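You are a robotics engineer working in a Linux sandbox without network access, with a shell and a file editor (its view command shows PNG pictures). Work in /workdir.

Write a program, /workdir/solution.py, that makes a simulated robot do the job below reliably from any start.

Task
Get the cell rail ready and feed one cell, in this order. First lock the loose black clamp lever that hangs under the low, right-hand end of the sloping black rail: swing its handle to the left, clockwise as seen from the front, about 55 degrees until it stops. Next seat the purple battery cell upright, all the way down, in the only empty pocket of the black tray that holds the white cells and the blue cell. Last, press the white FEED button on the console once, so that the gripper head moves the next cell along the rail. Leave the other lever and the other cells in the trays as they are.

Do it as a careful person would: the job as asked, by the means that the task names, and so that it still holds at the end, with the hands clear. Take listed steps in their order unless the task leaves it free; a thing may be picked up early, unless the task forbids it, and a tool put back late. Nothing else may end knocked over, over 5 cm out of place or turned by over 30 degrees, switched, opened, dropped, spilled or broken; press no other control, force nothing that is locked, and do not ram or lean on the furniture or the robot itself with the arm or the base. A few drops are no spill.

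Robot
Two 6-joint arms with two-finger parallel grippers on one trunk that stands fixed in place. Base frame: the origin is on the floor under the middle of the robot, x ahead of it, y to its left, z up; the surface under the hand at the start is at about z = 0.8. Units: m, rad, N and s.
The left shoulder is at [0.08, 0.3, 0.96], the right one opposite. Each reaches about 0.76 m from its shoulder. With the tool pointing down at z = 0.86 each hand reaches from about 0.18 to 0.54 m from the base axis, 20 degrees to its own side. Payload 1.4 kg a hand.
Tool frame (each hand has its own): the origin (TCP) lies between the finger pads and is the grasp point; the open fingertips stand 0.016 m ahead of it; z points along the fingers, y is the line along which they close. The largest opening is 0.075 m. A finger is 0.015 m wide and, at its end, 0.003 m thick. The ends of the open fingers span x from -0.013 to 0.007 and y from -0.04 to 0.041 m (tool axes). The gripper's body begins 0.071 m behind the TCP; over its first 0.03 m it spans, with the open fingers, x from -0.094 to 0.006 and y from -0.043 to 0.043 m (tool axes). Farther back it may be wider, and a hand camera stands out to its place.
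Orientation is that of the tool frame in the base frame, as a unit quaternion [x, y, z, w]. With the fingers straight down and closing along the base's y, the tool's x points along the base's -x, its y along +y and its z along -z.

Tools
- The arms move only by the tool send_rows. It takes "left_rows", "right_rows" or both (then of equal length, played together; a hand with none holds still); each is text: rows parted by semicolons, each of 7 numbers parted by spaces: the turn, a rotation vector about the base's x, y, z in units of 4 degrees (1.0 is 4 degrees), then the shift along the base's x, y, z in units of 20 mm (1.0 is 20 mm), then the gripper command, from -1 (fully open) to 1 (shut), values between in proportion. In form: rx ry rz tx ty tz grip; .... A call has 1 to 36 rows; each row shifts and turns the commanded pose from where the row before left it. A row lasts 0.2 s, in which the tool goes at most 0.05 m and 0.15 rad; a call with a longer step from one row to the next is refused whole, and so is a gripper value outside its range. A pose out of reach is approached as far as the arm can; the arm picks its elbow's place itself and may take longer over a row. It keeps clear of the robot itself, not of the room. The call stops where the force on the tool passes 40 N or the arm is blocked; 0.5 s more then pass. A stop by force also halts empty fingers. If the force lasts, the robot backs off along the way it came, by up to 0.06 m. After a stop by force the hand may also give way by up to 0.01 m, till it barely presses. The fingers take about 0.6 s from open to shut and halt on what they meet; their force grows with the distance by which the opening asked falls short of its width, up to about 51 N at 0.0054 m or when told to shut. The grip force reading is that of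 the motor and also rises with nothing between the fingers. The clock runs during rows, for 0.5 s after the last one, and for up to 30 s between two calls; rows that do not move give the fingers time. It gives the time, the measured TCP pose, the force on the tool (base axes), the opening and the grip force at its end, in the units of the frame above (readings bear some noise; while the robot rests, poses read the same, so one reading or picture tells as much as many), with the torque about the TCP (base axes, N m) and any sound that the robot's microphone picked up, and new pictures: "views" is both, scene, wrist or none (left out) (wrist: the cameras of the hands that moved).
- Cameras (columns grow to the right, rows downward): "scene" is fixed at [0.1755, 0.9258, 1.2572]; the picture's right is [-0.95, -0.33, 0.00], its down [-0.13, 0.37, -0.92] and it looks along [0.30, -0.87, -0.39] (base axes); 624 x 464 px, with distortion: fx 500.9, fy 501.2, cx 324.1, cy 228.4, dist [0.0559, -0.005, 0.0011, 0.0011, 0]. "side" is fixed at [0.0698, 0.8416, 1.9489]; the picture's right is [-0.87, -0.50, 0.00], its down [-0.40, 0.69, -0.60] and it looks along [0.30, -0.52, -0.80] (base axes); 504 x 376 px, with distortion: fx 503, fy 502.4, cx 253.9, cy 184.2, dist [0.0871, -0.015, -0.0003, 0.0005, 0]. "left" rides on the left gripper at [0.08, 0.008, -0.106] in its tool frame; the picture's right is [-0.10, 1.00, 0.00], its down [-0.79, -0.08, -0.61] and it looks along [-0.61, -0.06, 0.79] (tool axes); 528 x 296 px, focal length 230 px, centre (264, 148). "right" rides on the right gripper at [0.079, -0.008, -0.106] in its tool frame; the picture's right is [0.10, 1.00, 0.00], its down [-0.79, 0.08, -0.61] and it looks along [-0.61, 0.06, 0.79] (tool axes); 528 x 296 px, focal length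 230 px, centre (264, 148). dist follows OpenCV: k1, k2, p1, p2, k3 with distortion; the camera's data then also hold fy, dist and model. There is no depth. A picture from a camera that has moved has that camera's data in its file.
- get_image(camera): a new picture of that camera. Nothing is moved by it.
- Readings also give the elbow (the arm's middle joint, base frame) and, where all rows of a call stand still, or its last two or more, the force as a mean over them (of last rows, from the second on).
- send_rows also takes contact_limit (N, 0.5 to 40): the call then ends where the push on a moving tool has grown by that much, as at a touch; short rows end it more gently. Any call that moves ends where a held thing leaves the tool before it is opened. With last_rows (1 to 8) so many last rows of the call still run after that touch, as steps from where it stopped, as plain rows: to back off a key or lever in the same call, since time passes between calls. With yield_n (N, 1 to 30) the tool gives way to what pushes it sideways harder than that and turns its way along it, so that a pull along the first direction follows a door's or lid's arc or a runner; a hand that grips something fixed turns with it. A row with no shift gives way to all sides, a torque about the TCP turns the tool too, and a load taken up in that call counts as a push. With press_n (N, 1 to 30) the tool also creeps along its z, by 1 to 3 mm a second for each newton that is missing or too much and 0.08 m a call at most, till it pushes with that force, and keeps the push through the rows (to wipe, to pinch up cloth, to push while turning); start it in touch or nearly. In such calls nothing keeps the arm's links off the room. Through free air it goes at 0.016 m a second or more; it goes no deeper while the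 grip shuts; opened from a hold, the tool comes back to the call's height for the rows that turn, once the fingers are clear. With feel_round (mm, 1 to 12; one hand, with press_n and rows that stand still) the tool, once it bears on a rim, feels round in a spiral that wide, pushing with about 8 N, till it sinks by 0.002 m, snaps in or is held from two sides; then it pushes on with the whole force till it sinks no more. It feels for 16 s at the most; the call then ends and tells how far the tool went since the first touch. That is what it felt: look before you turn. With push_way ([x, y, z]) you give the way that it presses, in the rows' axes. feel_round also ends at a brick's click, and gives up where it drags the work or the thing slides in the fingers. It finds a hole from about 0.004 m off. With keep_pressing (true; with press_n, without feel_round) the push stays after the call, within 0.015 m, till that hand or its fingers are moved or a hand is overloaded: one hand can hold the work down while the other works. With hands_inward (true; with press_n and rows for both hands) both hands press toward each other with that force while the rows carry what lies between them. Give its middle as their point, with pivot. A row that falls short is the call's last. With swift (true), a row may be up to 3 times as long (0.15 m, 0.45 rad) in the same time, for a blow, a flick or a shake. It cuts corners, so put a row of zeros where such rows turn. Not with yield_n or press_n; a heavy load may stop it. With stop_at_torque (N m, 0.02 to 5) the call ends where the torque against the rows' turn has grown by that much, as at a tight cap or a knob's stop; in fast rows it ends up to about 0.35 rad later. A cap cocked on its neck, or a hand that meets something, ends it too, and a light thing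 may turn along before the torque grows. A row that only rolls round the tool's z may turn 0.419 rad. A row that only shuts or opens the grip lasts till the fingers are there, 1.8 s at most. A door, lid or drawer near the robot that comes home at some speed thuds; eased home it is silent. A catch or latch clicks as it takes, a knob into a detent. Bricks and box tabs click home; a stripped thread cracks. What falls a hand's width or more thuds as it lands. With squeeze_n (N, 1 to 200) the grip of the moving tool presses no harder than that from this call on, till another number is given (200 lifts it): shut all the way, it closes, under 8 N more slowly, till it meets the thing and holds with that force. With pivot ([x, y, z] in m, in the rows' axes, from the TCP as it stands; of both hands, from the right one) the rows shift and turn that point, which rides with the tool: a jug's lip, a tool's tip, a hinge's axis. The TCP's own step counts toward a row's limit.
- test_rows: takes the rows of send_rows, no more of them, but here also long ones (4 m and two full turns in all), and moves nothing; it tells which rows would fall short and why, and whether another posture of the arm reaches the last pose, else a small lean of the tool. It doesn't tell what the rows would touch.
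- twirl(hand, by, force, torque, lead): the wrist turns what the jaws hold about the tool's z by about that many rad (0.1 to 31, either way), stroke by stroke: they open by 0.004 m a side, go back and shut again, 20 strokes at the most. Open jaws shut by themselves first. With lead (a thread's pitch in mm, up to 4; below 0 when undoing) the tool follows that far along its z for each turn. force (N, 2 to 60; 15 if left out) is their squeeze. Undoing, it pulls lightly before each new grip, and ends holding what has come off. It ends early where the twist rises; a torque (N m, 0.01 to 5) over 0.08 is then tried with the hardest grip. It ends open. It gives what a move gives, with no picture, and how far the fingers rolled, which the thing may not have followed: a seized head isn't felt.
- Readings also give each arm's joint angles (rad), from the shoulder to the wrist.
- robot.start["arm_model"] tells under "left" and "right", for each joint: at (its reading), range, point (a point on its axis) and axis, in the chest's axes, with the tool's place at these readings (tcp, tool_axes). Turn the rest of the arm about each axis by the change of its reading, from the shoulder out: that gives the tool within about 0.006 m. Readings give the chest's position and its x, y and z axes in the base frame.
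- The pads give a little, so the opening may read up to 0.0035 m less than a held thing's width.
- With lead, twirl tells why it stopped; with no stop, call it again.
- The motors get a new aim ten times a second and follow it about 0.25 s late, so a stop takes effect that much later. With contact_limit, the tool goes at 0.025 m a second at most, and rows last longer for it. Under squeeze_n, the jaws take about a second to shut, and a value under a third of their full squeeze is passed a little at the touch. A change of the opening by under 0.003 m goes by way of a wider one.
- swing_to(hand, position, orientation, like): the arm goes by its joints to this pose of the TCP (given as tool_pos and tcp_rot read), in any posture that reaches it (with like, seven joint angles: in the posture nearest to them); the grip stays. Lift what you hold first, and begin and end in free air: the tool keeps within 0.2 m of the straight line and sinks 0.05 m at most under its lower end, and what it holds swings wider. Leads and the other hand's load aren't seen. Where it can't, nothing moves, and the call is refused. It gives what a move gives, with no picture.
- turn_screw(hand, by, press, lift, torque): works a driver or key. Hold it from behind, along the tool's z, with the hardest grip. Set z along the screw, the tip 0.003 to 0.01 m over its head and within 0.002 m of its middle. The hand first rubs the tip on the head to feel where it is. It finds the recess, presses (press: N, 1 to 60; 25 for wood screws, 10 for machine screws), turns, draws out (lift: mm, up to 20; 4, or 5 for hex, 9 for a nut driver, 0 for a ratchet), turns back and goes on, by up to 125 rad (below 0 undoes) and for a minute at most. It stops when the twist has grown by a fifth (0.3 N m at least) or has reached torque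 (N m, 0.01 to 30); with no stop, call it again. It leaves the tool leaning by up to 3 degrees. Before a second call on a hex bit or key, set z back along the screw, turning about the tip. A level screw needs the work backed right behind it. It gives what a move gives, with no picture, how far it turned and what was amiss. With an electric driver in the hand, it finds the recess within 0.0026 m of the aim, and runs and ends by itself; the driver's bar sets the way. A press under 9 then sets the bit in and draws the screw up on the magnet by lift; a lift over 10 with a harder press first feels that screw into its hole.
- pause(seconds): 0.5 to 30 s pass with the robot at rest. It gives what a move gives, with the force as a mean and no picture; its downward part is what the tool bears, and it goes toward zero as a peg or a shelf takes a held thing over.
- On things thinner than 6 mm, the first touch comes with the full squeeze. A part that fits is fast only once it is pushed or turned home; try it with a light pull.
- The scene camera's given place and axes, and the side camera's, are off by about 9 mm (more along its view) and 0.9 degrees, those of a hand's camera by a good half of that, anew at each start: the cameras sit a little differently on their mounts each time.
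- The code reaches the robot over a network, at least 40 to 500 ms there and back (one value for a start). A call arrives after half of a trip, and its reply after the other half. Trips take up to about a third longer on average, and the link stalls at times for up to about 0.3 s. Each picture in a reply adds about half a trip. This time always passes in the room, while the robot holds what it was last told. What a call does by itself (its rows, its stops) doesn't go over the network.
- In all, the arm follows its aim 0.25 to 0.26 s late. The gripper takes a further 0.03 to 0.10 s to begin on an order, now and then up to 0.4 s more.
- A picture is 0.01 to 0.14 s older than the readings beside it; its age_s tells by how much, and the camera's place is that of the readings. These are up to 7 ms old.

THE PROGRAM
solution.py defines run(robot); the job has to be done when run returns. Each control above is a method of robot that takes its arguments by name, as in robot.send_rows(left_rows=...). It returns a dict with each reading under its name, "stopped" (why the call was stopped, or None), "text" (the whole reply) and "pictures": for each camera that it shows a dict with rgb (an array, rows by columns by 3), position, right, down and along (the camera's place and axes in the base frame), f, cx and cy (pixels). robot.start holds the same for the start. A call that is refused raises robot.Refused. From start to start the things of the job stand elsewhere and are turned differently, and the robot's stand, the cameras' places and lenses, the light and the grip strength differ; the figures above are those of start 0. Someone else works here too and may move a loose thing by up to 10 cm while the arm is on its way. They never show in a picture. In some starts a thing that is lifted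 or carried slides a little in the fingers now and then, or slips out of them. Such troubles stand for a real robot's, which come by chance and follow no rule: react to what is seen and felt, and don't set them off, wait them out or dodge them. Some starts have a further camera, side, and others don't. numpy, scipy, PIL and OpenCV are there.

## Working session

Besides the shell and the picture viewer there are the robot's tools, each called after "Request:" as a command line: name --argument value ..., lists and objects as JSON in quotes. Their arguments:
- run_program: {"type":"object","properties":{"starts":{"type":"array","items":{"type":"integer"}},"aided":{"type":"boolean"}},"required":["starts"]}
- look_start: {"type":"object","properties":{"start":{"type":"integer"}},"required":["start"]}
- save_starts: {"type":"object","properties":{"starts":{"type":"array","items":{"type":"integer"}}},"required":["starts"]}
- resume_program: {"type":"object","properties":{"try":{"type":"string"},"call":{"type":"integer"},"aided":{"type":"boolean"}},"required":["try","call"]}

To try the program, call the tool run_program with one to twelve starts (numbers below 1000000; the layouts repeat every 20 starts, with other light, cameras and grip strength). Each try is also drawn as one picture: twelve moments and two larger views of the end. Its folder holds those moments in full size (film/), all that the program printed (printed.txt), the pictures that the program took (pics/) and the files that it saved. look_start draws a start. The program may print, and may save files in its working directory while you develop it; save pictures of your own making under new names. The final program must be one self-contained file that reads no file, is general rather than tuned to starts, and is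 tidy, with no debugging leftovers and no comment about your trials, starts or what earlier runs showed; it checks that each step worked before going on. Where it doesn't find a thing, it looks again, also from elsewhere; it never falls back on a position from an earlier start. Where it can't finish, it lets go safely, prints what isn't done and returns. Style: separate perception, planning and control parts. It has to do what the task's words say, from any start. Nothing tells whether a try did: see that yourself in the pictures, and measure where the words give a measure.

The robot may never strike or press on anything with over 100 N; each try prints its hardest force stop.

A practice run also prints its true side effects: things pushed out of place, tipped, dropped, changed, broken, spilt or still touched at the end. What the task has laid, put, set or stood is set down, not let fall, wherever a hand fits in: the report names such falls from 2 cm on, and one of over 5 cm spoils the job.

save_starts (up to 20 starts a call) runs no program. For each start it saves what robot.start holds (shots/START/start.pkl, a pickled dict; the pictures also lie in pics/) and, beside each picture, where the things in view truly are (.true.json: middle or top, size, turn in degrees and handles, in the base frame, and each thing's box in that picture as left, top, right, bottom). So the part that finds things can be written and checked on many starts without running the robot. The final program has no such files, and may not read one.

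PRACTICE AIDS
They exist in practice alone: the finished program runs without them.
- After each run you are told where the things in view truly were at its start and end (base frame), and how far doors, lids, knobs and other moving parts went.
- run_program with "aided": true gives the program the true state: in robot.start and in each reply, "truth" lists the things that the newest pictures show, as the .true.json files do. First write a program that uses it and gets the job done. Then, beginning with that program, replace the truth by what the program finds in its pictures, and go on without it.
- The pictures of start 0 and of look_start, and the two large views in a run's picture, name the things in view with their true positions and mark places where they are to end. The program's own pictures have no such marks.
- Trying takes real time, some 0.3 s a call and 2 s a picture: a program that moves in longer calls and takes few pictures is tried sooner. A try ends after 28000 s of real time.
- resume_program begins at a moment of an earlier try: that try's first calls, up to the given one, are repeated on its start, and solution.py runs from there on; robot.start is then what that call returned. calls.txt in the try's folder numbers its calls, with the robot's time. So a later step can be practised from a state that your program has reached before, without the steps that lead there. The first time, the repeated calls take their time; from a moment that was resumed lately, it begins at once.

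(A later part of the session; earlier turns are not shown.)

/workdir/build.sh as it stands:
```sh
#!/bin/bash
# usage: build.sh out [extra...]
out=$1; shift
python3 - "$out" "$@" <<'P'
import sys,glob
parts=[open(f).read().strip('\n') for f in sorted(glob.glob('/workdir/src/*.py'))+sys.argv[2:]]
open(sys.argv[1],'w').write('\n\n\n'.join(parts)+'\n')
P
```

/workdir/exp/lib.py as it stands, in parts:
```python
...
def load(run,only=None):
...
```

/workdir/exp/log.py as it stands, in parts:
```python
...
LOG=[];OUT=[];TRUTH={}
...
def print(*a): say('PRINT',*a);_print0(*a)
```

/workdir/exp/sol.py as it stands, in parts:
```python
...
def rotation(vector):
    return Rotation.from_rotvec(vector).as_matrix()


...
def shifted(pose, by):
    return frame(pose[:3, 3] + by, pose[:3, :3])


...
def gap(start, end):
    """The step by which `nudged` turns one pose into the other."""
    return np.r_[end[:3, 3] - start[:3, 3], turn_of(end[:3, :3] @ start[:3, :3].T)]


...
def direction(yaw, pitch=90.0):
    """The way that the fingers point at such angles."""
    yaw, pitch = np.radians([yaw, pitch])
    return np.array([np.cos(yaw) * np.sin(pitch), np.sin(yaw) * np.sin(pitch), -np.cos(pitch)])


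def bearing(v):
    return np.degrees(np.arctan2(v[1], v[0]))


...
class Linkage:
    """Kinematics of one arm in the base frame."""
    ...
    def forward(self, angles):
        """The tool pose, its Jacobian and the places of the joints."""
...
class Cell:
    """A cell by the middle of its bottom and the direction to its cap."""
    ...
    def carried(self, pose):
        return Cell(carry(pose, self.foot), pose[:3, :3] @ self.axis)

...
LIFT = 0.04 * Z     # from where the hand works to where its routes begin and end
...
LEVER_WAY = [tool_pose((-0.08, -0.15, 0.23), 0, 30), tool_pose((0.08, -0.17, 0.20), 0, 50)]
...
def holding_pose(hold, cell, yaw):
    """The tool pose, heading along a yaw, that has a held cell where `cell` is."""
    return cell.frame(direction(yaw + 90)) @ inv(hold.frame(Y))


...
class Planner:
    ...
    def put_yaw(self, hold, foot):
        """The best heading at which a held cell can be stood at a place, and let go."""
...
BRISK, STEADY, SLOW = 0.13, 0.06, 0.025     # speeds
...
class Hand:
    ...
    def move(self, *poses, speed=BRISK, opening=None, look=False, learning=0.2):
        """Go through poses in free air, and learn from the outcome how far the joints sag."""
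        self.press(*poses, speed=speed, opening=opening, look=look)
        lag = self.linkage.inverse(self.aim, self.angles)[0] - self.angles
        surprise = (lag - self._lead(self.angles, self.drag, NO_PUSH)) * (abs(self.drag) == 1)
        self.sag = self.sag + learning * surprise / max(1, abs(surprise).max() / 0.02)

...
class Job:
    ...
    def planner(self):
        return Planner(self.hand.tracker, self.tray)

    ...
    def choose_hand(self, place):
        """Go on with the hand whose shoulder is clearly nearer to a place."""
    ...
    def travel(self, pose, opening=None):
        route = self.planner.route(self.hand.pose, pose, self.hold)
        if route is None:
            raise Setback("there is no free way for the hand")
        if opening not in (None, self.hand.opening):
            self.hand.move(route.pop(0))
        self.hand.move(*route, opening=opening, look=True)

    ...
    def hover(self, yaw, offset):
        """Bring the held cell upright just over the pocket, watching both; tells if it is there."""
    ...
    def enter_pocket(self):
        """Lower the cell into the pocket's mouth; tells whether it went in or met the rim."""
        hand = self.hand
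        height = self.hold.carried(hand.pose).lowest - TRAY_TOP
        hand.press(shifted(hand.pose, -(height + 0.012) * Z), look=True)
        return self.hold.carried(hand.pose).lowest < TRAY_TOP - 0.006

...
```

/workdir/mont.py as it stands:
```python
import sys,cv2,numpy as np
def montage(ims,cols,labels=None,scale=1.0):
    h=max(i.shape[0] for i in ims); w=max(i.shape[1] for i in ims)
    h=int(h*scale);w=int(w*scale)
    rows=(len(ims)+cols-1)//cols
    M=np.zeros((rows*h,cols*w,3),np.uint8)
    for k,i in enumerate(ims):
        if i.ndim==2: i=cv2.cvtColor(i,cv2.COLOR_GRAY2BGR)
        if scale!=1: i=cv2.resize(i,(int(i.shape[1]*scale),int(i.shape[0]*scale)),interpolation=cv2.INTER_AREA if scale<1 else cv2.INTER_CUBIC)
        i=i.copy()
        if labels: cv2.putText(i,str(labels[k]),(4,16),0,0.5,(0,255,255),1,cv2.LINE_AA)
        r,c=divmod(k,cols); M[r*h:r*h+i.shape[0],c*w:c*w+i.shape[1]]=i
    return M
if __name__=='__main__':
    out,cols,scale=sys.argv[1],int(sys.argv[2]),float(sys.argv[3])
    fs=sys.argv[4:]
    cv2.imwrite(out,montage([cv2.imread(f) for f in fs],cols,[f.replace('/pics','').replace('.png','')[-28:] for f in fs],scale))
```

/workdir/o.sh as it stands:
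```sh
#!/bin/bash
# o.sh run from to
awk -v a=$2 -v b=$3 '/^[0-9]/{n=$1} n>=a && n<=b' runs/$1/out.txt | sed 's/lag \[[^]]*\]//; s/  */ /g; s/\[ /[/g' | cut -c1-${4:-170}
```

```bash
cd /workdir && sed -i '/DBG.append/d' src/d_things.py && cat > exp/e6.py <<'E'
Job.lock_lever=lambda s:s.choose_hand(LEVER_WAY[0][:3,3])
_dl=Job.deliver
def _deliver(s):
    yaw=s.planner.put_yaw(s.hold,s.tray.seat)
    if yaw is not None:
        s.travel(holding_pose(s.hold,Cell(s.tray.seat+LIFT,Z),yaw));res=[]
        for a,l in ((0,0),(1,0),(-1,0),(0,1),(0,-1),(2,0),(-2,0),(0,2),(0,-2)):
            n=len(LOG);h=s.hover(yaw,(a*direction(yaw)+l*direction(yaw+90))/1000);n=len(LOG)-n
            m=lambda:rotation(-Z*np.radians(yaw))[:2]@(s.hold.carried(s.hand.pose).foot-s.tray.seat)*1e3
            m0=m();ok=h and s.enter_pocket();res.append(f'{n}c {m0}>{m()}{"IN" if ok else "x" if h else "nohover"}')
        s.hand.move(shifted(s.hand.pose,.025*Z),speed=SLOW,look=True)
        print(' | '.join(res).replace('  ',' '))
    return _dl(s)
Job.deliver=_deliver
Job.press_feed=lambda s:None
E
./build.sh solution.py exp/log.py exp/e6.py && ./build.sh exp/sol.py
```

```text
(no output)
```

Request:
run_program --starts '[26,27,33,15]' --aided true

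```text
start 26: the program ran to its end; ended at 2199 s after 496 calls; force stops 0; side effects: none; picture: runs/015_start26/film.png
truly, at the start (base frame, m): right black clamp lever middle [0.801, -0.383, 0.982], turned to 55.0 degrees (shut 0.0, open 55.0); purple returned cell middle [0.283, -0.15, 0.835], turned 0.0 degrees; black infeed tray pocket eight top [0.413, -0.097, 0.803], turned -90.0 degrees; white feed button middle [0.517, -0.179, 0.857], slid to -0.0 (shut 0.0, open 0.003); green cycle button middle [0.517, -0.299, 0.857], slid to -0.0 (shut 0.0, open 0.003); black reset button middle [0.517, -0.339, 0.857], slid to -0.0 (shut 0.0, open 0.003); yellow label button middle [0.517, -0.259, 0.857], slid to -0.0 (shut 0.0, open 0.003); tester contact pin middle [0.522, 0.338, 0.854], slid to -0.0 (shut 0.0, open 0.004); red tester probe middle [0.522, 0.23, 0.856], slid to 0.0 (shut 0.0, open 0.013); blue push button middle [0.517, -0.219, 0.857], slid to -0.0 (shut 0.0, open 0.003); red emergency stop middle [0.517, -0.392, 0.877], slid to 0.0 (shut 0.0, open 0.006); labelled cell middle [0.468, 0.129, 0.838], turned -27.0 degrees; red main switch middle [0.571, -0.392, 0.862], turned to 90.0 degrees (shut 0.0, open 90.0); green finished tray middle [0.411, 0.11, 0.813], turned -90.0 degrees; new cell middle [0.375, -0.097, 0.838], turned -61.0 degrees; labelled cell middle [0.43, 0.091, 0.838], turned -161.0 degrees
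truly, at the end (base frame, m): right black clamp lever middle [0.801, -0.383, 0.982], turned to 55.0 degrees (shut 0.0, open 55.0); purple returned cell middle [0.403, -0.107, 0.861], turned -2.0 degrees; black infeed tray pocket eight top [0.413, -0.097, 0.803], turned -90.0 degrees; white feed button middle [0.517, -0.179, 0.857], slid to -0.0 (shut 0.0, open 0.003); tester contact pin middle [0.522, 0.338, 0.854], slid to -0.0 (shut 0.0, open 0.004); red tester probe middle [0.522, 0.23, 0.856], slid to 0.0 (shut 0.0, open 0.013); labelled cell middle [0.468, 0.129, 0.838], turned -27.0 degrees; green finished tray middle [0.411, 0.11, 0.813], turned -90.0 degrees; labelled cell middle [0.43, 0.091, 0.838], turned -161.0 degrees; green test button middle [0.603, 0.222, 0.845], slid to -0.0 (shut 0.0, open 0.003); labelled cell middle [0.468, 0.091, 0.838], turned -136.0 degrees; green cycle button middle [0.517, -0.299, 0.857], slid to -0.0 (shut 0.0, open 0.003); yellow label button middle [0.517, -0.259, 0.857], slid to -0.0 (shut 0.0, open 0.003); black reset button middle [0.517, -0.339, 0.857], slid to -0.0 (shut 0.0, open 0.003); red emergency stop middle [0.517, -0.392, 0.877], slid to 0.0 (shut 0.0, open 0.006); blue push button middle [0.517, -0.219, 0.857], slid to -0.0 (shut 0.0, open 0.003)
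truly, parts that move: right black clamp lever turns from 0 (shut) to 55 (open) degrees: 55 at the start, 55 to 55 on the way, 55 at the end; white feed button slides from 0 (shut) to 3 (open) mm: -0 at the start, -0 to -0 on the way, -0 at the end; green cycle button slides from 0 (shut) to 3 (open) mm: -0 at the start, -0 to -0 on the way, -0 at the end; black reset button slides from 0 (shut) to 3 (open) mm: -0 at the start, -0 to -0 on the way, -0 at the end; yellow label button slides from 0 (shut) to 3 (open) mm: -0 at the start, -0 to -0 on the way, -0 at the end; tester contact pin slides from 0 (shut) to 4 (open) mm: -0 at the start, -0 to -0 on the way, -0 at the end; red tester probe slides from 0 (shut) to 13 (open) mm: 0 at the start, 0 to 0 on the way, 0 at the end; blue push button slides from 0 (shut) to 3 (open) mm: -0 at the start, -0 to -0 on the way, -0 at the end
Done: lock the clamp lever.
2c [-0.  0.4]>[1. 0.4]IN | 3c [1.6 0.5]>[1.9 0.5]IN | 6c [-1.8 -0.7]>[-1.8 -0.7]nohover | 4c [0.4 0.3]>[-0.9 -0.1]IN | 3c [-0. -0.7]>[ 0.9 -1.2]IN | 2c [ 1.6 -0.4]>[ 3. -0.7]IN | 3c [-2.4 -0.7]>[-1.9 -2.2]IN | 6c [-0.3 0.6]>[-0.3 0.6]nohover | 4c [-0.3 -2.1]>[ 1.3 -2.9]IN
Starting again with the cell: a move ended early: right hand out of reach, approached as far as the arm can.
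Starting again with the cell: a move ended early: right hand out of reach, approached as far as the arm can.
Starting again with the cell: a move ended early: right hand out of reach, approached as far as the arm can.
Starting again with the cell: a move ended early: right hand out of reach, approached as far as the arm can.
Starting again with the cell: a move ended early: right hand out of reach, approached as far as the arm can.
Starting again with the cell: a move ended early: right hand out of reach, approached as far as the arm can.
Starting again with the cell: a move ended early: right hand out of reach, approached as far as the arm can.
Starting again with the cell: a move ended early: right hand out of reach, approached as far as the arm can.
Starting again with the cell: a move ended early: right hand out of reach, approached as far as the arm can.
Not done: seat the purple cell, press FEED (the purple cell could not be seated).

start 27: the program ran to its end; ended at 352 s after 117 calls; force stops 0; side effects: none; picture: runs/015_start27/film.png
truly, at the start (base frame, m): right black clamp lever middle [0.801, -0.383, 0.982], turned to 55.0 degrees (shut 0.0, open 55.0); purple returned cell middle [0.349, -0.24, 0.835], turned 43.0 degrees; black infeed tray pocket eight top [0.595, -0.097, 0.803], turned -90.0 degrees; white feed button middle [0.517, -0.179, 0.857], slid to -0.0 (shut 0.0, open 0.003); green cycle button middle [0.517, -0.299, 0.857], slid to -0.0 (shut 0.0, open 0.003); yellow label button middle [0.517, -0.259, 0.857], slid to -0.0 (shut 0.0, open 0.003); black reset button middle [0.517, -0.339, 0.857], slid to -0.0 (shut 0.0, open 0.003); tester contact pin middle [0.522, 0.338, 0.854], slid to -0.0 (shut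 0.0, open 0.004); red tester probe middle [0.522, 0.23, 0.856], slid to 0.0 (shut 0.0, open 0.013); blue push button middle [0.517, -0.219, 0.857], slid to -0.0 (shut 0.0, open 0.003); red emergency stop middle [0.517, -0.392, 0.877], slid to 0.0 (shut 0.0, open 0.006); red main switch middle [0.571, -0.392, 0.862], turned to 90.0 degrees (shut 0.0, open 90.0); orange charge button middle [0.52, 0.452, 0.845], slid to -0.0 (shut 0.0, open 0.003); green test button middle [0.603, 0.222, 0.845], slid to -0.0 (shut 0.0, open 0.003); red charger probe middle [0.518, 0.521, 0.856], slid to 0.0 (shut 0.0, open 0.013); new cell middle [0.557, -0.097, 0.838], turned -61.0 degrees
truly, at the end (base frame, m): right black clamp lever middle [0.801, -0.383, 0.982], turned to 55.0 degrees (shut 0.0, open 55.0); purple returned cell middle [0.354, -0.261, 0.811], turned 111.0 degrees; black infeed tray pocket eight top [0.595, -0.097, 0.803], turned -90.0 degrees; white feed button middle [0.517, -0.179, 0.857], slid to -0.0 (shut 0.0, open 0.003); tester contact pin middle [0.522, 0.338, 0.854], slid to -0.0 (shut 0.0, open 0.004); red tester probe middle [0.522, 0.23, 0.856], slid to 0.0 (shut 0.0, open 0.013); orange charge button middle [0.52, 0.452, 0.845], slid to -0.0 (shut 0.0, open 0.003); green test button middle [0.603, 0.222, 0.845], slid to -0.0 (shut 0.0, open 0.003); red charger probe middle [0.518, 0.521, 0.856], slid to 0.0 (shut 0.0, open 0.013); black charge dial middle [0.597, 0.472, 0.849], turned to 0.0 degrees (shut 0.0, open 90.0); blue push button middle [0.517, -0.219, 0.857], slid to -0.0 (shut 0.0, open 0.003); yellow label button middle [0.517, -0.259, 0.857], slid to -0.0 (shut 0.0, open 0.003); green finished tray middle [0.593, 0.11, 0.813], turned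 -90.0 degrees; green cycle button middle [0.517, -0.299, 0.857], slid to -0.0 (shut 0.0, open 0.003); black reset button middle [0.517, -0.339, 0.857], slid to -0.0 (shut 0.0, open 0.003); amber charger hood middle [0.518, 0.573, 0.873], turned to -0.0 degrees (shut 0.0, open 80.0)
truly, parts that move: right black clamp lever turns from 0 (shut) to 55 (open) degrees: 55 at the start, 55 to 55 on the way, 55 at the end; white feed button slides from 0 (shut) to 3 (open) mm: -0 at the start, -0 to -0 on the way, -0 at the end; green cycle button slides from 0 (shut) to 3 (open) mm: -0 at the start, -0 to -0 on the way, -0 at the end; yellow label button slides from 0 (shut) to 3 (open) mm: -0 at the start, -0 to -0 on the way, -0 at the end; black reset button slides from 0 (shut) to 3 (open) mm: -0 at the start, -0 to -0 on the way, -0 at the end; tester contact pin slides from 0 (shut) to 4 (open) mm: -0 at the start, -0 to -0 on the way, -0 at the end; red tester probe slides from 0 (shut) to 13 (open) mm: 0 at the start, 0 to 0 on the way, 0 at the end; blue push button slides from 0 (shut) to 3 (open) mm: -0 at the start, -0 to -0 on the way, -0 at the end
Done: lock the clamp lever.
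5c [-0.6 0.4]>[0.2 0.2]IN | 1c [ 1.3 -0.1]>[ 1.2 -0.2]IN | 1c [-1.5 -0. ]>[-1.6 -0.1]IN | 4c [0.2 0.4]>[-0.1 0.5]IN | 2c [-0.4 -1.3]>[-0.1 -1.4]IN | 4c [ 2.3 -0.5]>[ 3. -1.]IN | 5c [-2.6 -1.3]>[-2.1 -1.5]IN | 6c [ 0.3 -0.7]>[ 0.3 -0.7]nohover | 6c [-0.6 -5.1]>[-0.6 -5.1]nohover
Starting again with the cell: it does not go into the pocket.
Starting again with the cell: the right arm cannot reach where it has to go.
Starting again with the cell: the right arm cannot reach where it has to go.
Starting again with the cell: the right arm cannot reach where it has to go.
Starting again with the cell: the right arm cannot reach where it has to go.
Starting again with the cell: the right arm cannot reach where it has to go.
Starting again with the cell: the right arm cannot reach where it has to go.
Starting again with the cell: the right arm cannot reach where it has to go.
Starting again with the cell: the right arm cannot reach where it has to go.
Starting again with the cell: the right arm cannot reach where it has to go.
Not done: seat the purple cell, press FEED (the purple cell could not be seated).
The hand could not be cleared away (the right arm cannot reach where it has to go).

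start 33: the program ran to its end; ended at 361 s after 145 calls; force stops 0; side effects: none; picture: runs/015_start33/film.png
truly, at the start (base frame, m): right black clamp lever middle [0.801, -0.283, 0.982], turned to 55.0 degrees (shut 0.0, open 55.0); purple returned cell middle [0.417, -0.066, 0.835], turned -25.0 degrees; white feed button middle [0.517, -0.079, 0.857], slid to -0.0 (shut 0.0, open 0.003); red emergency stop middle [0.517, -0.292, 0.877], slid to 0.0 (shut 0.0, open 0.006); red tester probe middle [0.522, 0.33, 0.856], slid to 0.0 (shut 0.0, open 0.013); black reset button middle [0.517, -0.239, 0.857], slid to -0.0 (shut 0.0, open 0.003); green cycle button middle [0.517, -0.199, 0.857], slid to -0.0 (shut 0.0, open 0.003); red main switch middle [0.571, -0.292, 0.862], turned to 90.0 degrees (shut 0.0, open 90.0); yellow label button middle [0.517, -0.159, 0.857], slid to -0.0 (shut 0.0, open 0.003); green test button middle [0.603, 0.322, 0.845], slid to -0.0 (shut 0.0, open 0.003); blue push button middle [0.517, -0.119, 0.857], slid to -0.0 (shut 0.0, open 0.003); green finished tray middle [0.627, 0.21, 0.813], turned -90.0 degrees; cleaning brush middle [0.52, -0.52, 0.817], turned -96.0 degrees; new cell middle [0.591, 0.117, 0.838], turned -110.0 degrees; labelled cell middle [0.646, 0.191, 0.838], turned -161.0 degrees; orange charge button middle [0.52, 0.552, 0.845], slid to -0.0 (shut 0.0, open 0.003)
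truly, at the end (base frame, m): right black clamp lever middle [0.801, -0.283, 0.982], turned to 55.0 degrees (shut 0.0, open 55.0); purple returned cell middle [0.403, -0.132, 0.835], turned -33.0 degrees; black infeed tray pocket eight top [0.629, 0.003, 0.803], turned -90.0 degrees; white feed button middle [0.517, -0.079, 0.857], slid to -0.0 (shut 0.0, open 0.003); red tester probe middle [0.522, 0.33, 0.856], slid to 0.0 (shut 0.0, open 0.013); green test button middle [0.603, 0.322, 0.845], slid to -0.0 (shut 0.0, open 0.003); red emergency stop middle [0.517, -0.292, 0.877], slid to 0.0 (shut 0.0, open 0.006); black reset button middle [0.517, -0.239, 0.857], slid to -0.0 (shut 0.0, open 0.003); green cycle button middle [0.517, -0.199, 0.857], slid to -0.0 (shut 0.0, open 0.003); green finished tray middle [0.627, 0.21, 0.813], turned -90.0 degrees; new cell middle [0.591, 0.117, 0.838], turned -110.0 degrees; yellow label button middle [0.517, -0.159, 0.857], slid to -0.0 (shut 0.0, open 0.003); labelled cell middle [0.646, 0.191, 0.838], turned -161.0 degrees; red main switch middle [0.571, -0.292, 0.862], turned to 90.0 degrees (shut 0.0, open 90.0); orange charge button middle [0.52, 0.552, 0.845], slid to -0.0 (shut 0.0, open 0.003); blue push button middle [0.517, -0.119, 0.857], slid to -0.0 (shut 0.0, open 0.003)
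truly, parts that move: right black clamp lever turns from 0 (shut) to 55 (open) degrees: 55 at the start, 55 to 55 on the way, 55 at the end; white feed button slides from 0 (shut) to 3 (open) mm: -0 at the start, -0 to -0 on the way, -0 at the end; red emergency stop slides from 0 (shut) to 6 (open) mm: 0 at the start, 0 to 0 on the way, 0 at the end; red tester probe slides from 0 (shut) to 13 (open) mm: 0 at the start, 0 to 0 on the way, 0 at the end; black reset button slides from 0 (shut) to 3 (open) mm: -0 at the start, -0 to -0 on the way, -0 at the end; green cycle button slides from 0 (shut) to 3 (open) mm: -0 at the start, -0 to -0 on the way, -0 at the end; red main switch turns from 0 (shut) to 90 (open) degrees: 90 at the start, 90 to 90 on the way, 90 at the end; yellow label button slides from 0 (shut) to 3 (open) mm: -0 at the start, -0 to -0 on the way, -0 at the end
Done: lock the clamp lever.
Not done: seat the purple cell, press FEED (the purple cell could not be seated).

start 15: the program ran to its end; ended at 242 s after 75 calls; force stops 0; side effects: none; picture: runs/015_start15/film.png
truly, at the start (base frame, m): right black clamp lever middle [0.801, -0.383, 0.982], turned to 55.0 degrees (shut 0.0, open 55.0); purple returned cell middle [0.437, -0.303, 0.835], turned -134.0 degrees; black infeed tray pocket eight top [0.638, -0.097, 0.803], turned -90.0 degrees; white feed button middle [0.517, -0.179, 0.857], slid to -0.0 (shut 0.0, open 0.003); green cycle button middle [0.517, -0.299, 0.857], slid to -0.0 (shut 0.0, open 0.003); black reset button middle [0.517, -0.339, 0.857], slid to -0.0 (shut 0.0, open 0.003); yellow label button middle [0.517, -0.259, 0.857], slid to -0.0 (shut 0.0, open 0.003); tester contact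 pin middle [0.522, 0.338, 0.854], slid to -0.0 (shut 0.0, open 0.004); red tester probe middle [0.522, 0.23, 0.856], slid to 0.0 (shut 0.0, open 0.013); blue push button middle [0.517, -0.219, 0.857], slid to -0.0 (shut 0.0, open 0.003); red emergency stop middle [0.517, -0.392, 0.877], slid to 0.0 (shut 0.0, open 0.006); red main switch middle [0.571, -0.392, 0.862], turned to 90.0 degrees (shut 0.0, open 90.0); orange charge button middle [0.52, 0.452, 0.845], slid to -0.0 (shut 0.0, open 0.003); green test button middle [0.603, 0.222, 0.845], slid to -0.0 (shut 0.0, open 0.003); red charger probe middle [0.518, 0.521, 0.856], slid to 0.0 (shut 0.0, open 0.013); new cell middle [0.6, -0.097, 0.838], turned -61.0 degrees
truly, at the end (base frame, m): right black clamp lever middle [0.801, -0.383, 0.982], turned to 55.0 degrees (shut 0.0, open 55.0); purple returned cell middle [0.638, -0.097, 0.838], turned -117.0 degrees; black infeed tray pocket eight top [0.637, -0.098, 0.803], turned -91.0 degrees; white feed button middle [0.517, -0.179, 0.857], slid to -0.0 (shut 0.0, open 0.003); tester contact pin middle [0.522, 0.338, 0.854], slid to -0.0 (shut 0.0, open 0.004); red tester probe middle [0.522, 0.23, 0.856], slid to 0.0 (shut 0.0, open 0.013); orange charge button middle [0.52, 0.452, 0.845], slid to -0.0 (shut 0.0, open 0.003); green test button middle [0.603, 0.222, 0.845], slid to -0.0 (shut 0.0, open 0.003); green cycle button middle [0.517, -0.299, 0.857], slid to -0.0 (shut 0.0, open 0.003); yellow label button middle [0.517, -0.259, 0.857], slid to -0.0 (shut 0.0, open 0.003); black reset button middle [0.517, -0.339, 0.857], slid to -0.0 (shut 0.0, open 0.003); red emergency stop middle [0.517, -0.392, 0.877], slid to 0.0 (shut 0.0, open 0.006); blue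 push button middle [0.517, -0.219, 0.857], slid to -0.0 (shut 0.0, open 0.003); red charger probe middle [0.518, 0.521, 0.856], slid to 0.0 (shut 0.0, open 0.013); red main switch middle [0.571, -0.392, 0.862], turned to 90.0 degrees (shut 0.0, open 90.0); amber charger hood middle [0.518, 0.573, 0.873], turned to -0.0 degrees (shut 0.0, open 80.0)
truly, parts that move: right black clamp lever turns from 0 (shut) to 55 (open) degrees: 55 at the start, 55 to 55 on the way, 55 at the end; white feed button slides from 0 (shut) to 3 (open) mm: -0 at the start, -0 to -0 on the way, -0 at the end; green cycle button slides from 0 (shut) to 3 (open) mm: -0 at the start, -0 to -0 on the way, -0 at the end; black reset button slides from 0 (shut) to 3 (open) mm: -0 at the start, -0 to -0 on the way, -0 at the end; yellow label button slides from 0 (shut) to 3 (open) mm: -0 at the start, -0 to -0 on the way, -0 at the end; tester contact pin slides from 0 (shut) to 4 (open) mm: -0 at the start, -0 to -0 on the way, -0 at the end; red tester probe slides from 0 (shut) to 13 (open) mm: 0 at the start, 0 to 0 on the way, 0 at the end; blue push button slides from 0 (shut) to 3 (open) mm: -0 at the start, -0 to -0 on the way, -0 at the end
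Done: lock the clamp lever.
2c [-0.3 -0. ]>[ 2. -0.2]IN | 1c [1.4 0.1]>[2.4 0. ]IN | 3c [-0.7 -0.6]>[ 2.3 -0.4]IN | 5c [-1.  0.3]>[2.2 0.4]IN | 5c [-0.6 -0.8]>[ 2.3 -0.6]IN | 3c [ 1.5 -0.3]>[ 2. -0.3]IN | 4c [-2.4 -0.4]>[ 2. -0.1]x | 4c [-0.3 2. ]>[9.1 3.2]x | 1c [-0.4 -2. ]>[ 7.6 -0.9]x
Done: seat the purple cell.
Done: press FEED.
```

```bash
cd /workdir/exp && timeout 200 python3 - <<'E'
from lib import *
for run,a,b in(('015_start27',10,56),):
    L=pickle.load(open(f'/workdir/runs/{run}/log.pkl','rb'))
    for i in list(range(a,a+14))+list(range(b-16,b)):
        r=L[i];e=gap(r['goal'],r['pose']);print(i,r['who'][2][:6],e[:3]*1e3,np.degrees(e[3:]),(r['lag']*1e3).round().astype(int),r['drag'].round().astype(int),(r['q']*1e3).round().astype(int))
E
cd ..; grep -n -m1 -B9 "PRINT Starting" runs/015_start26/out.txt | grep -v follow_ | cut -c1-190; grep -m4 -A3 "grasp" runs/015_start33/out.txt | cut -c1-120 | head -8; grep -m3 follow_hold runs/015_start33/out.txt
```

```text
10 pick_u [-0.2 -0.7 -1. ] [-0.1  0.2 -0.2] [  1 -14 -12   1   1   1] [ 0 -1 -1  1  1  0] [ 204 -134 2450  275 1570   23]
11 travel [ 0.2 -2.3 -2.4] [ 0.  -0.  -0.3] [  4 -23   5 -14   0  -1] [ 1 -1  1 -1  0  0] [ 357  910  890  785 1528  -45]
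12 settle [-1.1  2.1 -2.3] [-0.   0.1  0.3] [-1  5 -4 -8 -4 -2] [-1  1  1 -1 -1 -1] [ 361  917  928  745 1528  -48]
13 settle [0.7 1.4 3.6] [ 0.2 -0.2 -0. ] [ -3   3  14 -19  -3  -5] [-1  1  1 -1 -1 -1] [ 358  918  905  760 1529  -45]
14 settle [-1.6  0.3 -2.7] [-0.1  0.3 -0. ] [ -2   4   1 -14  -1  -5] [-1  1  1 -1 -1 -1] [ 357  916  929  748 1527  -45]
15 settle [0.5 0.9 2. ] [ 0.1 -0.3  0. ] [ -3   8   2 -13  -5  -4] [-1  1  1 -1 -1 -1] [ 357  913  920  750 1528  -46]
16 settle [-0.3  0.3 -1.4] [-0.1  0.4 -0. ] [ -2  -5  21 -27  -3  -4] [-1  1  1 -1 -1 -1] [ 357  928  903  765 1528  -46]
17 _deliv [0.6 0.1 1.4] [ 0.  -0.2 -0. ] [ -1   0  17 -23  -3  -2] [ 0  1  1 -1 -1 -1] [ 357  929  958  705 1529  -45]
18 settle [-0.2 -0.1  1. ] [-0.  0.  0.] [ -2 -30  20 -26  -5  -3] [-1 -1  1 -1 -1 -1] [ 356  928  782  876 1529  -47]
19 _deliv [-0.3 -0.2 -0.3] [ 0.  -0.2 -0. ] [ -1 -24   7 -17  -3  -1] [ 0 -1  1 -1 -1 -1] [ 357  914  879  790 1530  -46]
20 settle [-0.4 -0.1  1.1] [-0.   0.1  0. ] [ -1 -29  21 -29  -3  -1] [-1 -1  1 -1 -1 -1] [ 356  912  810  866 1529  -49]
21 _deliv [ 0.  -0.  -0.4] [-0.   0.1 -0. ] [  0 -28  18 -27  -3  -1] [ 0 -1  1 -1 -1  0] [ 356  905  895  787 1529  -49]
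22 settle [ 1.  -1.2 -0.3] [-0.  -0.3  0.1] [ -1 -30  21 -24  -4   0] [-1 -1  1 -1 -1 -1] [ 358  918  807  858 1529  -50]
23 settle [ 0.3 -0.5  2.5] [-0.1 -0.2  0.1] [ -1 -24  18 -24  -6   0] [-1 -1  1 -1 -1 -1] [ 359  915  800  868 1532  -47]
40 _deliv [ 0.4 -0.   1.2] [ 0.  -0.1  0. ] [  0 -23  13 -21  -5   0] [ 0 -1  1 -1 -1 -1] [ 354  900  900  787 1530  -49]
41 settle [ 1.6 -2.6  1.4] [-0.   0.  -0.1] [  3 -32  34 -36   0   1] [-1 -1  1 -1 -1 -1] [ 356  926  782  880 1529  -47]
42 settle [ 0.4 -2.3  0.1] [-0.  0. -0.] [  3 -27  23 -31  -2   1] [-1 -1  1 -1 -1 -1] [ 357  916  807  865 1529  -46]
43 settle [ 0.8 -1.9  0.8] [ 0.1 -0.1  0. ] [  3 -24  18 -26  -2   1] [-1 -1  1 -1 -1 -1] [ 357  912  812  859 1530  -46]
44 settle [ 0.3 -2.4 -2.2] [-0.   0.2  0. ] [  3 -25  14 -25   1   2] [-1 -1  1 -1 -1 -1] [ 357  918  812  861 1529  -48]
45 settle [ 1.6 -2.   2.1] [ 0.1 -0.1  0.2] [  4 -32  34 -37   2   4] [-1 -1  1 -1 -1 -1] [ 356  923  786  876 1526  -51]
46 settle [ 0.9 -2.5 -0.3] [ 0.1 -0.3  0.1] [  4 -17   2 -13   0   4] [-1 -1  1 -1 -1 -1] [ 356  906  828  845 1527  -51]
47 settle [-0.8 -0.5 -1.1] [-0.1  0.   0.1] [  0 -22  10 -21  -5  -1] [-1 -1  1 -1 -1 -1] [ 352  918  806  864 1528  -53]
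48 settle [ 1.5 -1.5  1.1] [-0.2  0.1  0.1] [  2 -32  33 -36  -1   2] [-1 -1  1 -1 -1 -1] [ 349  934  769  887 1526  -55]
49 settle [ 1.1 -2.7  0.2] [-0.1 -0.  -0. ] [  1 -34  38 -41  -6   2] [-1 -1  1 -1 -1 -1] [ 350  926  788  876 1529  -55]
50 settle [ 0.6 -2.6 -0.6] [-0.1  0.1 -0. ] [  4 -33  33 -37  -1   2] [-1 -1  1 -1 -1 -1] [ 349  922  797  869 1527  -55]
51 settle [ 1.5 -2.6  1.4] [-0.  -0.2 -0. ] [  4 -30  33 -37   0   2] [-1 -1  1 -1 -1 -1] [ 349  919  796  868 1525  -55]
52 settle [ 0.5 -2.9 -0. ] [-0.1 -0.2  0.2] [  3 -23  18 -27  -4   4] [-1 -1  1 -1 -1 -1] [ 349  914  812  858 1526  -58]
53 _deliv [ 1.8 -0.6  0.3] [ 0.2 -0.6 -0.1] [  2  17 -23  10  -1  -2] [-1  1 -1  1 -1 -1] [ 344  930  687  959 1524  -60]
54 travel [ 2.  -6.  -2.6] [-0.2  0.2 -0. ] [ 10 -26  21 -29   7  15] [ 1 -1  1 -1  1  1] [ 349  934  733  925 1526  -57]
55 settle [-0.3 -0.5 -1. ] [-0.1  0.2  0.2] [  4 -23  14 -23  -1   2] [-1 -1  1 -1 -1 -1] [ 356  921  802  868 1528  -50]
277-116 move<travel<look_at 439.8 at [-183.3 -203.9  174.2] err [2.5 0.1 2.5] [ 0.  -0.1 -0. ] lag [-4 -8  9 -2 -1 -5] w 60.1   
278-   find_cell None 
279-117 move<travel<look_at 445.2 at [-38.1 176.9 184.9] err [-0.4  1.1 -1. ] [-0.1  0.1 -0.4] lag [-6  6  4  0 -5 -8] w 60.1   
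280-   find_cell None 
281-118 move<travel<look_at 450.9 at [-289.2 -193.2  173.1] err [ 1.7 -0.5  1.3] [-0.1 -0.1  0.4] lag [  1 -10   7   2   0   5] w 60.1   
282-   find_cell None 10/17 3/3
283-119 move<travel<look_at 454.5 at [-125.7 -197.8  180.1] err [ 2.4 -1.4 -0.4] [-0.  -0.2 -0.4] lag [-2  1  3  6 -2 -5] w 60.1   
284-   find_cell None 
285-120 move<travel<look_at 458.0 at [-354.3 -180.8  172.1] err [16.3 -4.1  0.4] [-0.1 -0.5  1.4] lag [-3  8 -9 -1  3 -4] w 60.1   
286:PRINT Starting again with the cell: a move ended early: right hand out of reach, approached as far as the arm can.
   grasp 0.003 (20.0, array([16., -0., 50.]), 33)
7 move<travel<pick_up 23.1 at [-102.1   13.9   92.1] err [-0.8  1.7 -0.3] [-0.1  0.   0.1] lag [ 0  7  0 -1  1 -3] w 60.
   follow_cell [-98.6  13.6  34.1] ax [ 0.  0. 57.] true-err [ 1.4  0.6 -0.9] tilt 0 vs 0.0 45/48
8 move<pick_up<seat_cell 25.2 at [-101.7   12.3   50.1] err [-1.5 -0.3 -1.3] [-0.2  0.5 -0.1] lag [-2  3 -1 -3 -3  0] w 
--
   grasp 0.003 (20.0, array([16., -0., 50.]), 26)
23 move<travel<pick_up 62.0 at [-118.4  -51.2   93.1] err [-0.3  1.5  0.8] [ 0.2 -0.   0.3] lag [-3  8  0  0  2  0] w 60
   follow_cell [-115.3  -51.5   34.2] ax [ 0.  0. 57.] true-err [ 1.7  0.5 -0.8] tilt 0 vs 0.0 41/48
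   follow_hold [16.5 -0.  50.4] lean 19.9 foot [-98.1  13.9  -0.5] true-err [ 1.9  0.9 -0.5] tilt 0 vs 0.0 
   follow_hold [16.5 -0.  50.4] lean 19.9 foot [-99.5  12.5  18. ] true-err [ 2.7  0.7 -1. ] tilt 0 vs 0.5 
   follow_hold [16.5 -0.  50.4] lean 19.9 foot [-110.4  -51.    25.2] true-err [ 2.5  0.1 -0.8] tilt 0 vs 0.2 
```

```bash
cd /workdir; ./o.sh 015_start27 16 18 160; ./o.sh 015_start27 41 46 160 | grep -v follow_hold; grep -v "^ " runs/015_start26/out.txt | sed -n '44,62p' | sed 's/lag \[[^]]*\]//; s/  */ /g' | cut -c1-120
```

```text
16 move<settle_on<hover 47.3 at [75.2 81.1 79.6] err [-0.3 0.3 -1.4] [-0.1 0.4 -0. ] w 20.2 
 follow_hold [22.3 0. 44.8] lean 29.7 foot [77.4 82.2 29.5] true-err [1.7 0.3 -0.5] tilt 1 vs 0.4 
 follow_tray [78.1 82.1 3. ] 0.0 87/101
17 enter_pocket<_deliver<seat_cell 49.5 at [75.8 81.2 65.5] err [0.6 0.1 1.4] [0. -0.2 -0. ] w 20.2 
 follow_hold [36.2 0. 69.2] lean 29.7 foot [78.1 82.3 -12.6] true-err [1.2 0.4 -28.6] tilt 0 vs 0.2 
 follow_tray [78.2 82.1 3. ] 0.1 84/92
18 move<settle_on<hover 54.4 at [76.4 81.2 110. ] err [-0.2 -0.1 1. ] [-0. 0. 0.] w 20.2 
 follow_hold [36.2 0. 69.2] lean 29.7 foot [78.9 82.4 32. ] true-err [0.9 0.4 -29. ] tilt 0 vs 0.0 
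 follow_tray [77.7 81.9 3. ] 0.1 78/93
41 move<settle_on<hover 123.9 at [76.1 80. 110.4] err [1.6 -2.6 1.4] [-0. 0. -0.1] w 20.2 
 follow_tray [77.7 81.9 3. ] 0.0 81/93
42 move<settle_on<hover 127.1 at [74.8 80.2 109.1] err [0.4 -2.3 0.1] [-0. 0. -0.] w 20.2 
 follow_tray [77.6 81.7 3. ] -0.0 80/94
43 move<settle_on<hover 130.1 at [75. 80.4 109.8] err [0.8 -1.9 0.8] [0.1 -0.1 0. ] w 20.2 
 follow_tray [77.8 82. 3. ] 0.1 79/93
44 move<settle_on<hover 133.2 at [74.8 80.3 106.8] err [0.3 -2.4 -2.2] [-0. 0.2 0. ] w 20.2 
 follow_tray [77.8 81.8 3. ] 0.0 78/94
45 move<settle_on<hover 136.4 at [76. 80.5 111.1] err [1.6 -2. 2.1] [0.1 -0.1 0.2] w 20.2 
 follow_tray [77.8 82. 3. ] 0.0 84/93
46 move<settle_on<hover 139.4 at [75.3 80.2 108.7] err [0.9 -2.5 -0.3] [0.1 -0.3 0.1] w 20.2 
 follow_tray [77.8 81.9 3. ] 0.0 77/93
43 move<settle_on<hover 141.6 at [-107.9 81.8 120.3] err [-0.1 -1. -1.6] [-0.1 0.2 0.4] w 20.3 
44 move<settle_on<hover 145.1 at [-106.2 82.7 123.1] err [1.8 0. 1.1] [0.1 0. 0.1] w 20.3 
45 move<settle_on<hover 148.5 at [-107.7 81.2 123.6] err [ 0.1 -1.5 1.7] [ 0.1 -0.2 0.2] w 20.3 
46 move<settle_on<hover 151.8 at [-105.1 78. 120.9] err [ 0.7 -1.3 -1.1] [-0.1 -0.2 0.3] w 20.3 
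47 move<settle_on<hover 155.3 at [-105.7 77.9 121.8] err [-0.1 -1.4 -0.2] [-0.1 0.2 0. ] w 20.3 
48 move<settle_on<hover 158.7 at [-105.3 78.7 123.3] err [ 0.4 -0.7 1.3] [-0.1 -0.1 0.3] w 20.3 
49 move<settle_on<hover 162.0 at [-105.8 79.2 120.3] err [ 0.1 -0.1 -1.7] [-0.1 0.2 0.3] w 20.3 
50 enter_pocket<_deliver<seat_cell 164.5 at [-104.5 79.3 106.8] err [1.3 0. 1.8] [ 0.1 -0.3 0.4] w 20.3 
51 move<_deliver<seat_cell 167.3 at [-104.3 77.8 130.1] err [ 0.2 -1.4 -1.8] [-0.1 0.1 0.3] w 20.3 
PRINT 2c [-0. 0.4]>[1. 0.4]IN | 3c [1.6 0.5]>[1.9 0.5]IN | 6c [-1.8 -0.7]>[-1.8 -0.7]nohover | 4c [0.4 0.3]>[-0.9 -0.1]I
52 move<travel<deliver 169.7 at [-106.1 78.9 135. ] err [ 0.8 -2.2 1. ] [-0.2 0.1 -0. ] w 20.3 
53 move<settle_on<hover 172.8 at [-106.8 81.9 122.4] err [0.2 0.7 0.4] [ 0.1 -0.3 0.6] w 20.3 
54 move<settle_on<hover 176.1 at [-105.7 81.3 122.6] err [1.2 0.2 0.7] [ 0.1 -0.2 0.4] w 20.3 
55 move<settle_on<hover 179.4 at [-106.7 80.4 122.2] err [-0.1 -0.5 0.2] [-0. -0.2 0.2] w 20.3 
56 enter_pocket<deliver<_deliver 182.0 at [-106.3 79.7 103.6] err [ 0.4 -0.7 -1.4] [-0.1 0.1 -0.1] w 20.3 
57 lower<deliver<_deliver 184.0 at [-109.8 76.3 87. ] err [-3.5 -3.4 -7. ] [-0.5 1. 0.2] w 20.3 
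58 release<deliver<_deliver 185.9 at [-111.1 74.5 82.6] err [-1.3 -1.8 -4.4] [-0.3 0.6 0.2] w 20.3 
59 grip<release<deliver<_deliver 187.6 at [-111.3 74.4 82.6] err [-1.5 -1.9 -4.4] [-0.4 0.6 0.2] w 30.1 
60 move<release<deliver 189.8 at [-111.1 72.6 121.8] err [ 0.2 -1.8 -0.8] [-0.1 0.2 0.5] w 30.1 
```

```bash
cd /workdir; grep -v "^ *follow_tray" runs/015_start27/out.txt | tail -32 | head -22 | sed 's/lag \[[^]]*\]//; s/  */ /g' | cut -c1-130; cd exp; timeout 200 python3 - <<'E'
from lib import *
L=pickle.load(open(f'/workdir/runs/015_start27/log.pkl','rb'));print(np.round(L[-1]['q']*100))
L=pickle.load(open(f'/workdir/runs/015_start26/log.pkl','rb'));print(np.round(L[120]['q']*100),L[120]['text'][:300],L[120]['right_tool_pos'],bearing(L[120]['pose'][:3,1])-90,L[120]['pose'][:3,2]*10)
E
```

```text
106 move<settle_on<hover 321.1 at [ 72.3 71.9 107.1] err [ 1.6 -6.7 -1.9] [-0.2 0. 0.1] w 20.2 
 follow_hold [36.2 0. 69.2] lean 29.7 foot [74.8 72.8 29.1] true-err [ 1.8 -0. -28.9] tilt 0 vs 0.2 
107 move<settle_on<hover 324.3 at [ 72.8 73.2 109.6] err [ 2.1 -5.6 0.5] [-0.3 -0. 0.4] w 20.2 
 follow_hold [36.2 0. 69.2] lean 29.7 foot [75.3 73.9 31.5] true-err [ 1.3 0.1 -28.5] tilt 0 vs 0.3 
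108 move<settle_on<hover 327.3 at [ 73.5 72. 107.5] err [ 2.8 -6.8 -1.5] [-0.3 -0. 0.1] w 20.2 
PRINT Starting again with the cell: it does not go into the pocket.
109 move<travel<set_down 331.7 at [-113.1 -57.1 105. ] err [-0.3 -6.5 2. ] [-0.2 -0.4 -0.1] w 20.2 
 follow_hold [36.2 0. 69.2] lean 29.7 foot [-109.7 -56.8 27. ] true-err [ 3. 0.3 -28. ] tilt 1 vs 0.5 
110 move<set_down<seat_cell 333.5 at [-114.7 -57.1 87. ] err [-1.9 -6.5 1. ] [-0.1 -0.3 0. ] w 20.2 
111 lower<set_down<seat_cell 335.2 at [-122.9 -61.9 72.4] err [-8.2 -4.8 -5.6] [-0.4 1.4 -0.1] w 20.2 
112 release<set_down<seat_cell 336.7 at [-125.4 -66.9 69.3] err [-2.6 -4.9 -3.1] [-0.3 0.3 -0.1] w 20.2 
113 grip<release<set_down<seat_cell 338.3 at [-125.5 -66.9 69.2] err [-2.7 -4.9 -3.2] [-0.3 0.4 -0.2] w 60.1 
114 move<release<set_down 340.4 at [-125.7 -72.1 109.3] err [-0.1 -5.3 0.1] [-0.2 -0.3 -0.2] w 60.1 
115 move<travel<look_at 343.5 at [-87.2 60.4 195.2] err [ 3.5 -5.7 0.8] [-0.2 -0.6 -0.2] w 60.1 
 marks [nan 43. 37. 34. nan 35. 33. 27.]
 find_tray None 100/117 97/118 102/117 47/112 33/111 72/117
116 move<travel<look_at 347.0 at [ 6.2 37. 220.9] err [9.3 0.5 1.6] [ 0.2 -1.4 0.3] w 60.1 
 marks [50. 48. 45. 43. -2. 36. 40. 31.]
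 find_tray [77.9 82.1 3. ] -0.0 106/127 39/131 104/125 63/100 37/125 124/137
117 move<travel<look_at 351.5 at [-179.7 -56. 271.1] err [ 6.3 -2.4 2.5] [-0. 0.4 0.4] w 60.1 
 find_cell [-164.6 -78.3 10.3] ax [55.1 14.4 0. ] true-err [-1.6 3.7 -0.7] tilt 90 vs 90.0 19/48 25/29
PRINT Starting again with the cell: the right arm cannot reach where it has to go.
[ 23.  10. 134. 151. 157.   3.]
[-51. -78. 234. 124. 159.   5.] time_s: 458.0
left_tool_pos: [0.3995, 0.2998, 0.8856]
left_tcp_rot: [0.004, 1.0, 0.004, 0.005]
left_contact_force: [-0.3, 0.2, 0.6]
left_torque: [-0.02, 0.01, -0.02]
left_width: 0.075
left_grip_force: 0.0
left_joint angles: [0.003, 0.466, 0.0, 1.625, 1.04, 1.578, -0.003]
left_elbow: [0.198, 0.299, 1 [0.1642, -0.3584, 0.9702] -34.061141996607084 [ 2.9 -1.9 -9.4]
```

```bash
cd /workdir; sed -n '42,43p' runs/015_start27/calls.txt | cut -c1-1200; cd exp; timeout 200 python3 - <<'E'
from lib import *
L=pickle.load(open(f'/workdir/runs/015_start27/log.pkl','rb'));K=Linkage(L[0],'right')
for i in list(range(12,110,7))+[109,110,114,115,116,117]:
    r=L[i];e=gap(K.forward(r['q']+r['lag'])[0],K.forward(r['q'])[0]);print(i,r['who'][2][:6],e[:3]*1e3,np.degrees(e[3:]),np.round(r['drag'],2)[[0,4,5]],r['right_joint angles'][2],r['right_contact_force'])
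E
```

```text
42 127.1 s send_rows
43 130.1 s send_rows
12 settle [-2.3 -0.6  0.7] [-0.3  0.3 -0.1] [-0.8 -0.9 -0.8] 0.0 [2.0, 1.4, 1.8]
19 _deliv [ -3.4  -1.2 -12.4] [-0.8  1.8 -0.1] [-0.4 -0.7 -0.5] 0.0 [7.4, 2.2, 0.1]
26 _deliv [ -2.8  -1.7 -11.3] [-0.8  1.8 -0.1] [-0.4 -0.7 -0.5] 0.0 [0.8, 0.9, -1.1]
33 settle [ -2.9  -1.4 -11.9] [-0.8  1.9 -0.2] [-0.8 -0.9 -0.8] 0.0 [4.5, 3.0, -0.4]
40 _deliv [ -2.7  -1.8 -10.1] [-0.8  1.6 -0.2] [-0.4 -0.7 -0.5] 0.0 [7.4, 3.4, 0.1]
47 settle [ -3.   -1.9 -10.7] [-0.8  1.7 -0.2] [-0.8 -0.9 -0.8] 0.0 [7.7, 3.5, 0.6]
54 travel [ -1.3  -5.8 -10. ] [-0.8  1.7  0.4] [1. 1. 1.] 0.0 [5.6, 1.7, 0.4]
61 settle [-1.9 -3.9 -7.7] [-0.7  1.3 -0. ] [-0.8 -0.9 -0.8] 0.0 [6.5, 2.6, 0.7]
68 settle [-1.9 -4.4 -8. ] [-0.7  1.6 -0.1] [-0.8 -0.9 -0.8] 0.0 [6.4, 2.4, -0.2]
75 settle [-2.2 -5.3 -8.9] [-0.9  1.9 -0.2] [-0.8 -0.9 -0.8] 0.0 [8.6, 3.6, 0.2]
82 settle [-1.1 -6.1 -5.4] [-1.   1.5 -0.2] [-0.8 -0.9 -0.8] 0.0 [8.3, 2.9, 1.1]
89 settle [-1.8 -6.5 -6.2] [-1.1  1.5  0. ] [-0.8 -0.9 -0.8] 0.0 [9.5, 2.8, 1.0]
96 settle [-1.5 -7.2 -5.3] [-0.9  1.4 -0.2] [-0.8 -0.9 -0.8] 0.0 [4.7, 1.4, -0.3]
103 settle [-0.8 -6.4 -1.5] [-0.7  1.3 -0.1] [-0.8 -0.9 -0.8] 0.0 [6.1, 2.6, 1.1]
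109 travel [ 0.9 -6.3 10.5] [-0.3 -0.2  0.2] [0.7 1.  1. ] 0.0 [0.2, 0.7, 0.8]
110 set_do [ 0.6 -6.8 10.4] [-0.2 -0.1  0.4] [1. 1. 1.] 0.0 [-0.4, -0.1, 1.5]
114 releas [ 0.4 -6.4  2.4] [-0.4  0.4  0.1] [-0.   0.5  0.1] 0.0 [-0.1, 0.6, -2.6]
115 travel [ 2.  -8.3 10.7] [-0.  -1.  -0.1] [ 1. -1. -1.] 0.0 [-5.1, -2.1, -3.5]
116 travel [ 6.9 -4.3 14. ] [ 0.1 -2.1  0.4] [-1.  -1.   0.4] 0.0 [-5.5, -1.7, -2.9]
117 travel [ 3.6 -3.9  6.2] [0.  0.2 0.9] [-1.  1.  1.] 0.0 [3.6, 0.5, 1.8]
```

```bash
cd /workdir; cat > solution.py <<'E'
import numpy as np
def run(robot):
    def send(rows): return robot.send_rows(right_rows=';'.join(' '.join(f'{v:.5f}' for v in r)+' -1' for r in rows))
    def row(i,v): r=[0]*6;r[i]=v;return r
    def probe():
        r=send([[0,0,1,0,1,0],[0]*6,[0,0,-.5,0,-.5,0],[0,0,-.3,0,-.3,0],[0,0,-.2,0,-.2,0],[0]*6]);return np.array([r['right_tool_pos'][1]*1e3,np.degrees(-2*r['right_tcp_rot'][0]*np.sign(r['right_tcp_rot'][1]))])
    send([row(5,2)]*3);probe();p=probe()
    for i in (4,2):
        s=''
        for v in (0,.0004,.004,.007,.014,.017,.024,.044,.064):
            for k in range(3): send([row(i,v)]*25+[row(i,-25*v)])
            q=probe();s+=f' {v}:{(q-p)[int(i==2)]:.2f}';p=q
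        print(i,s)
E
```

```text
(no output)
```

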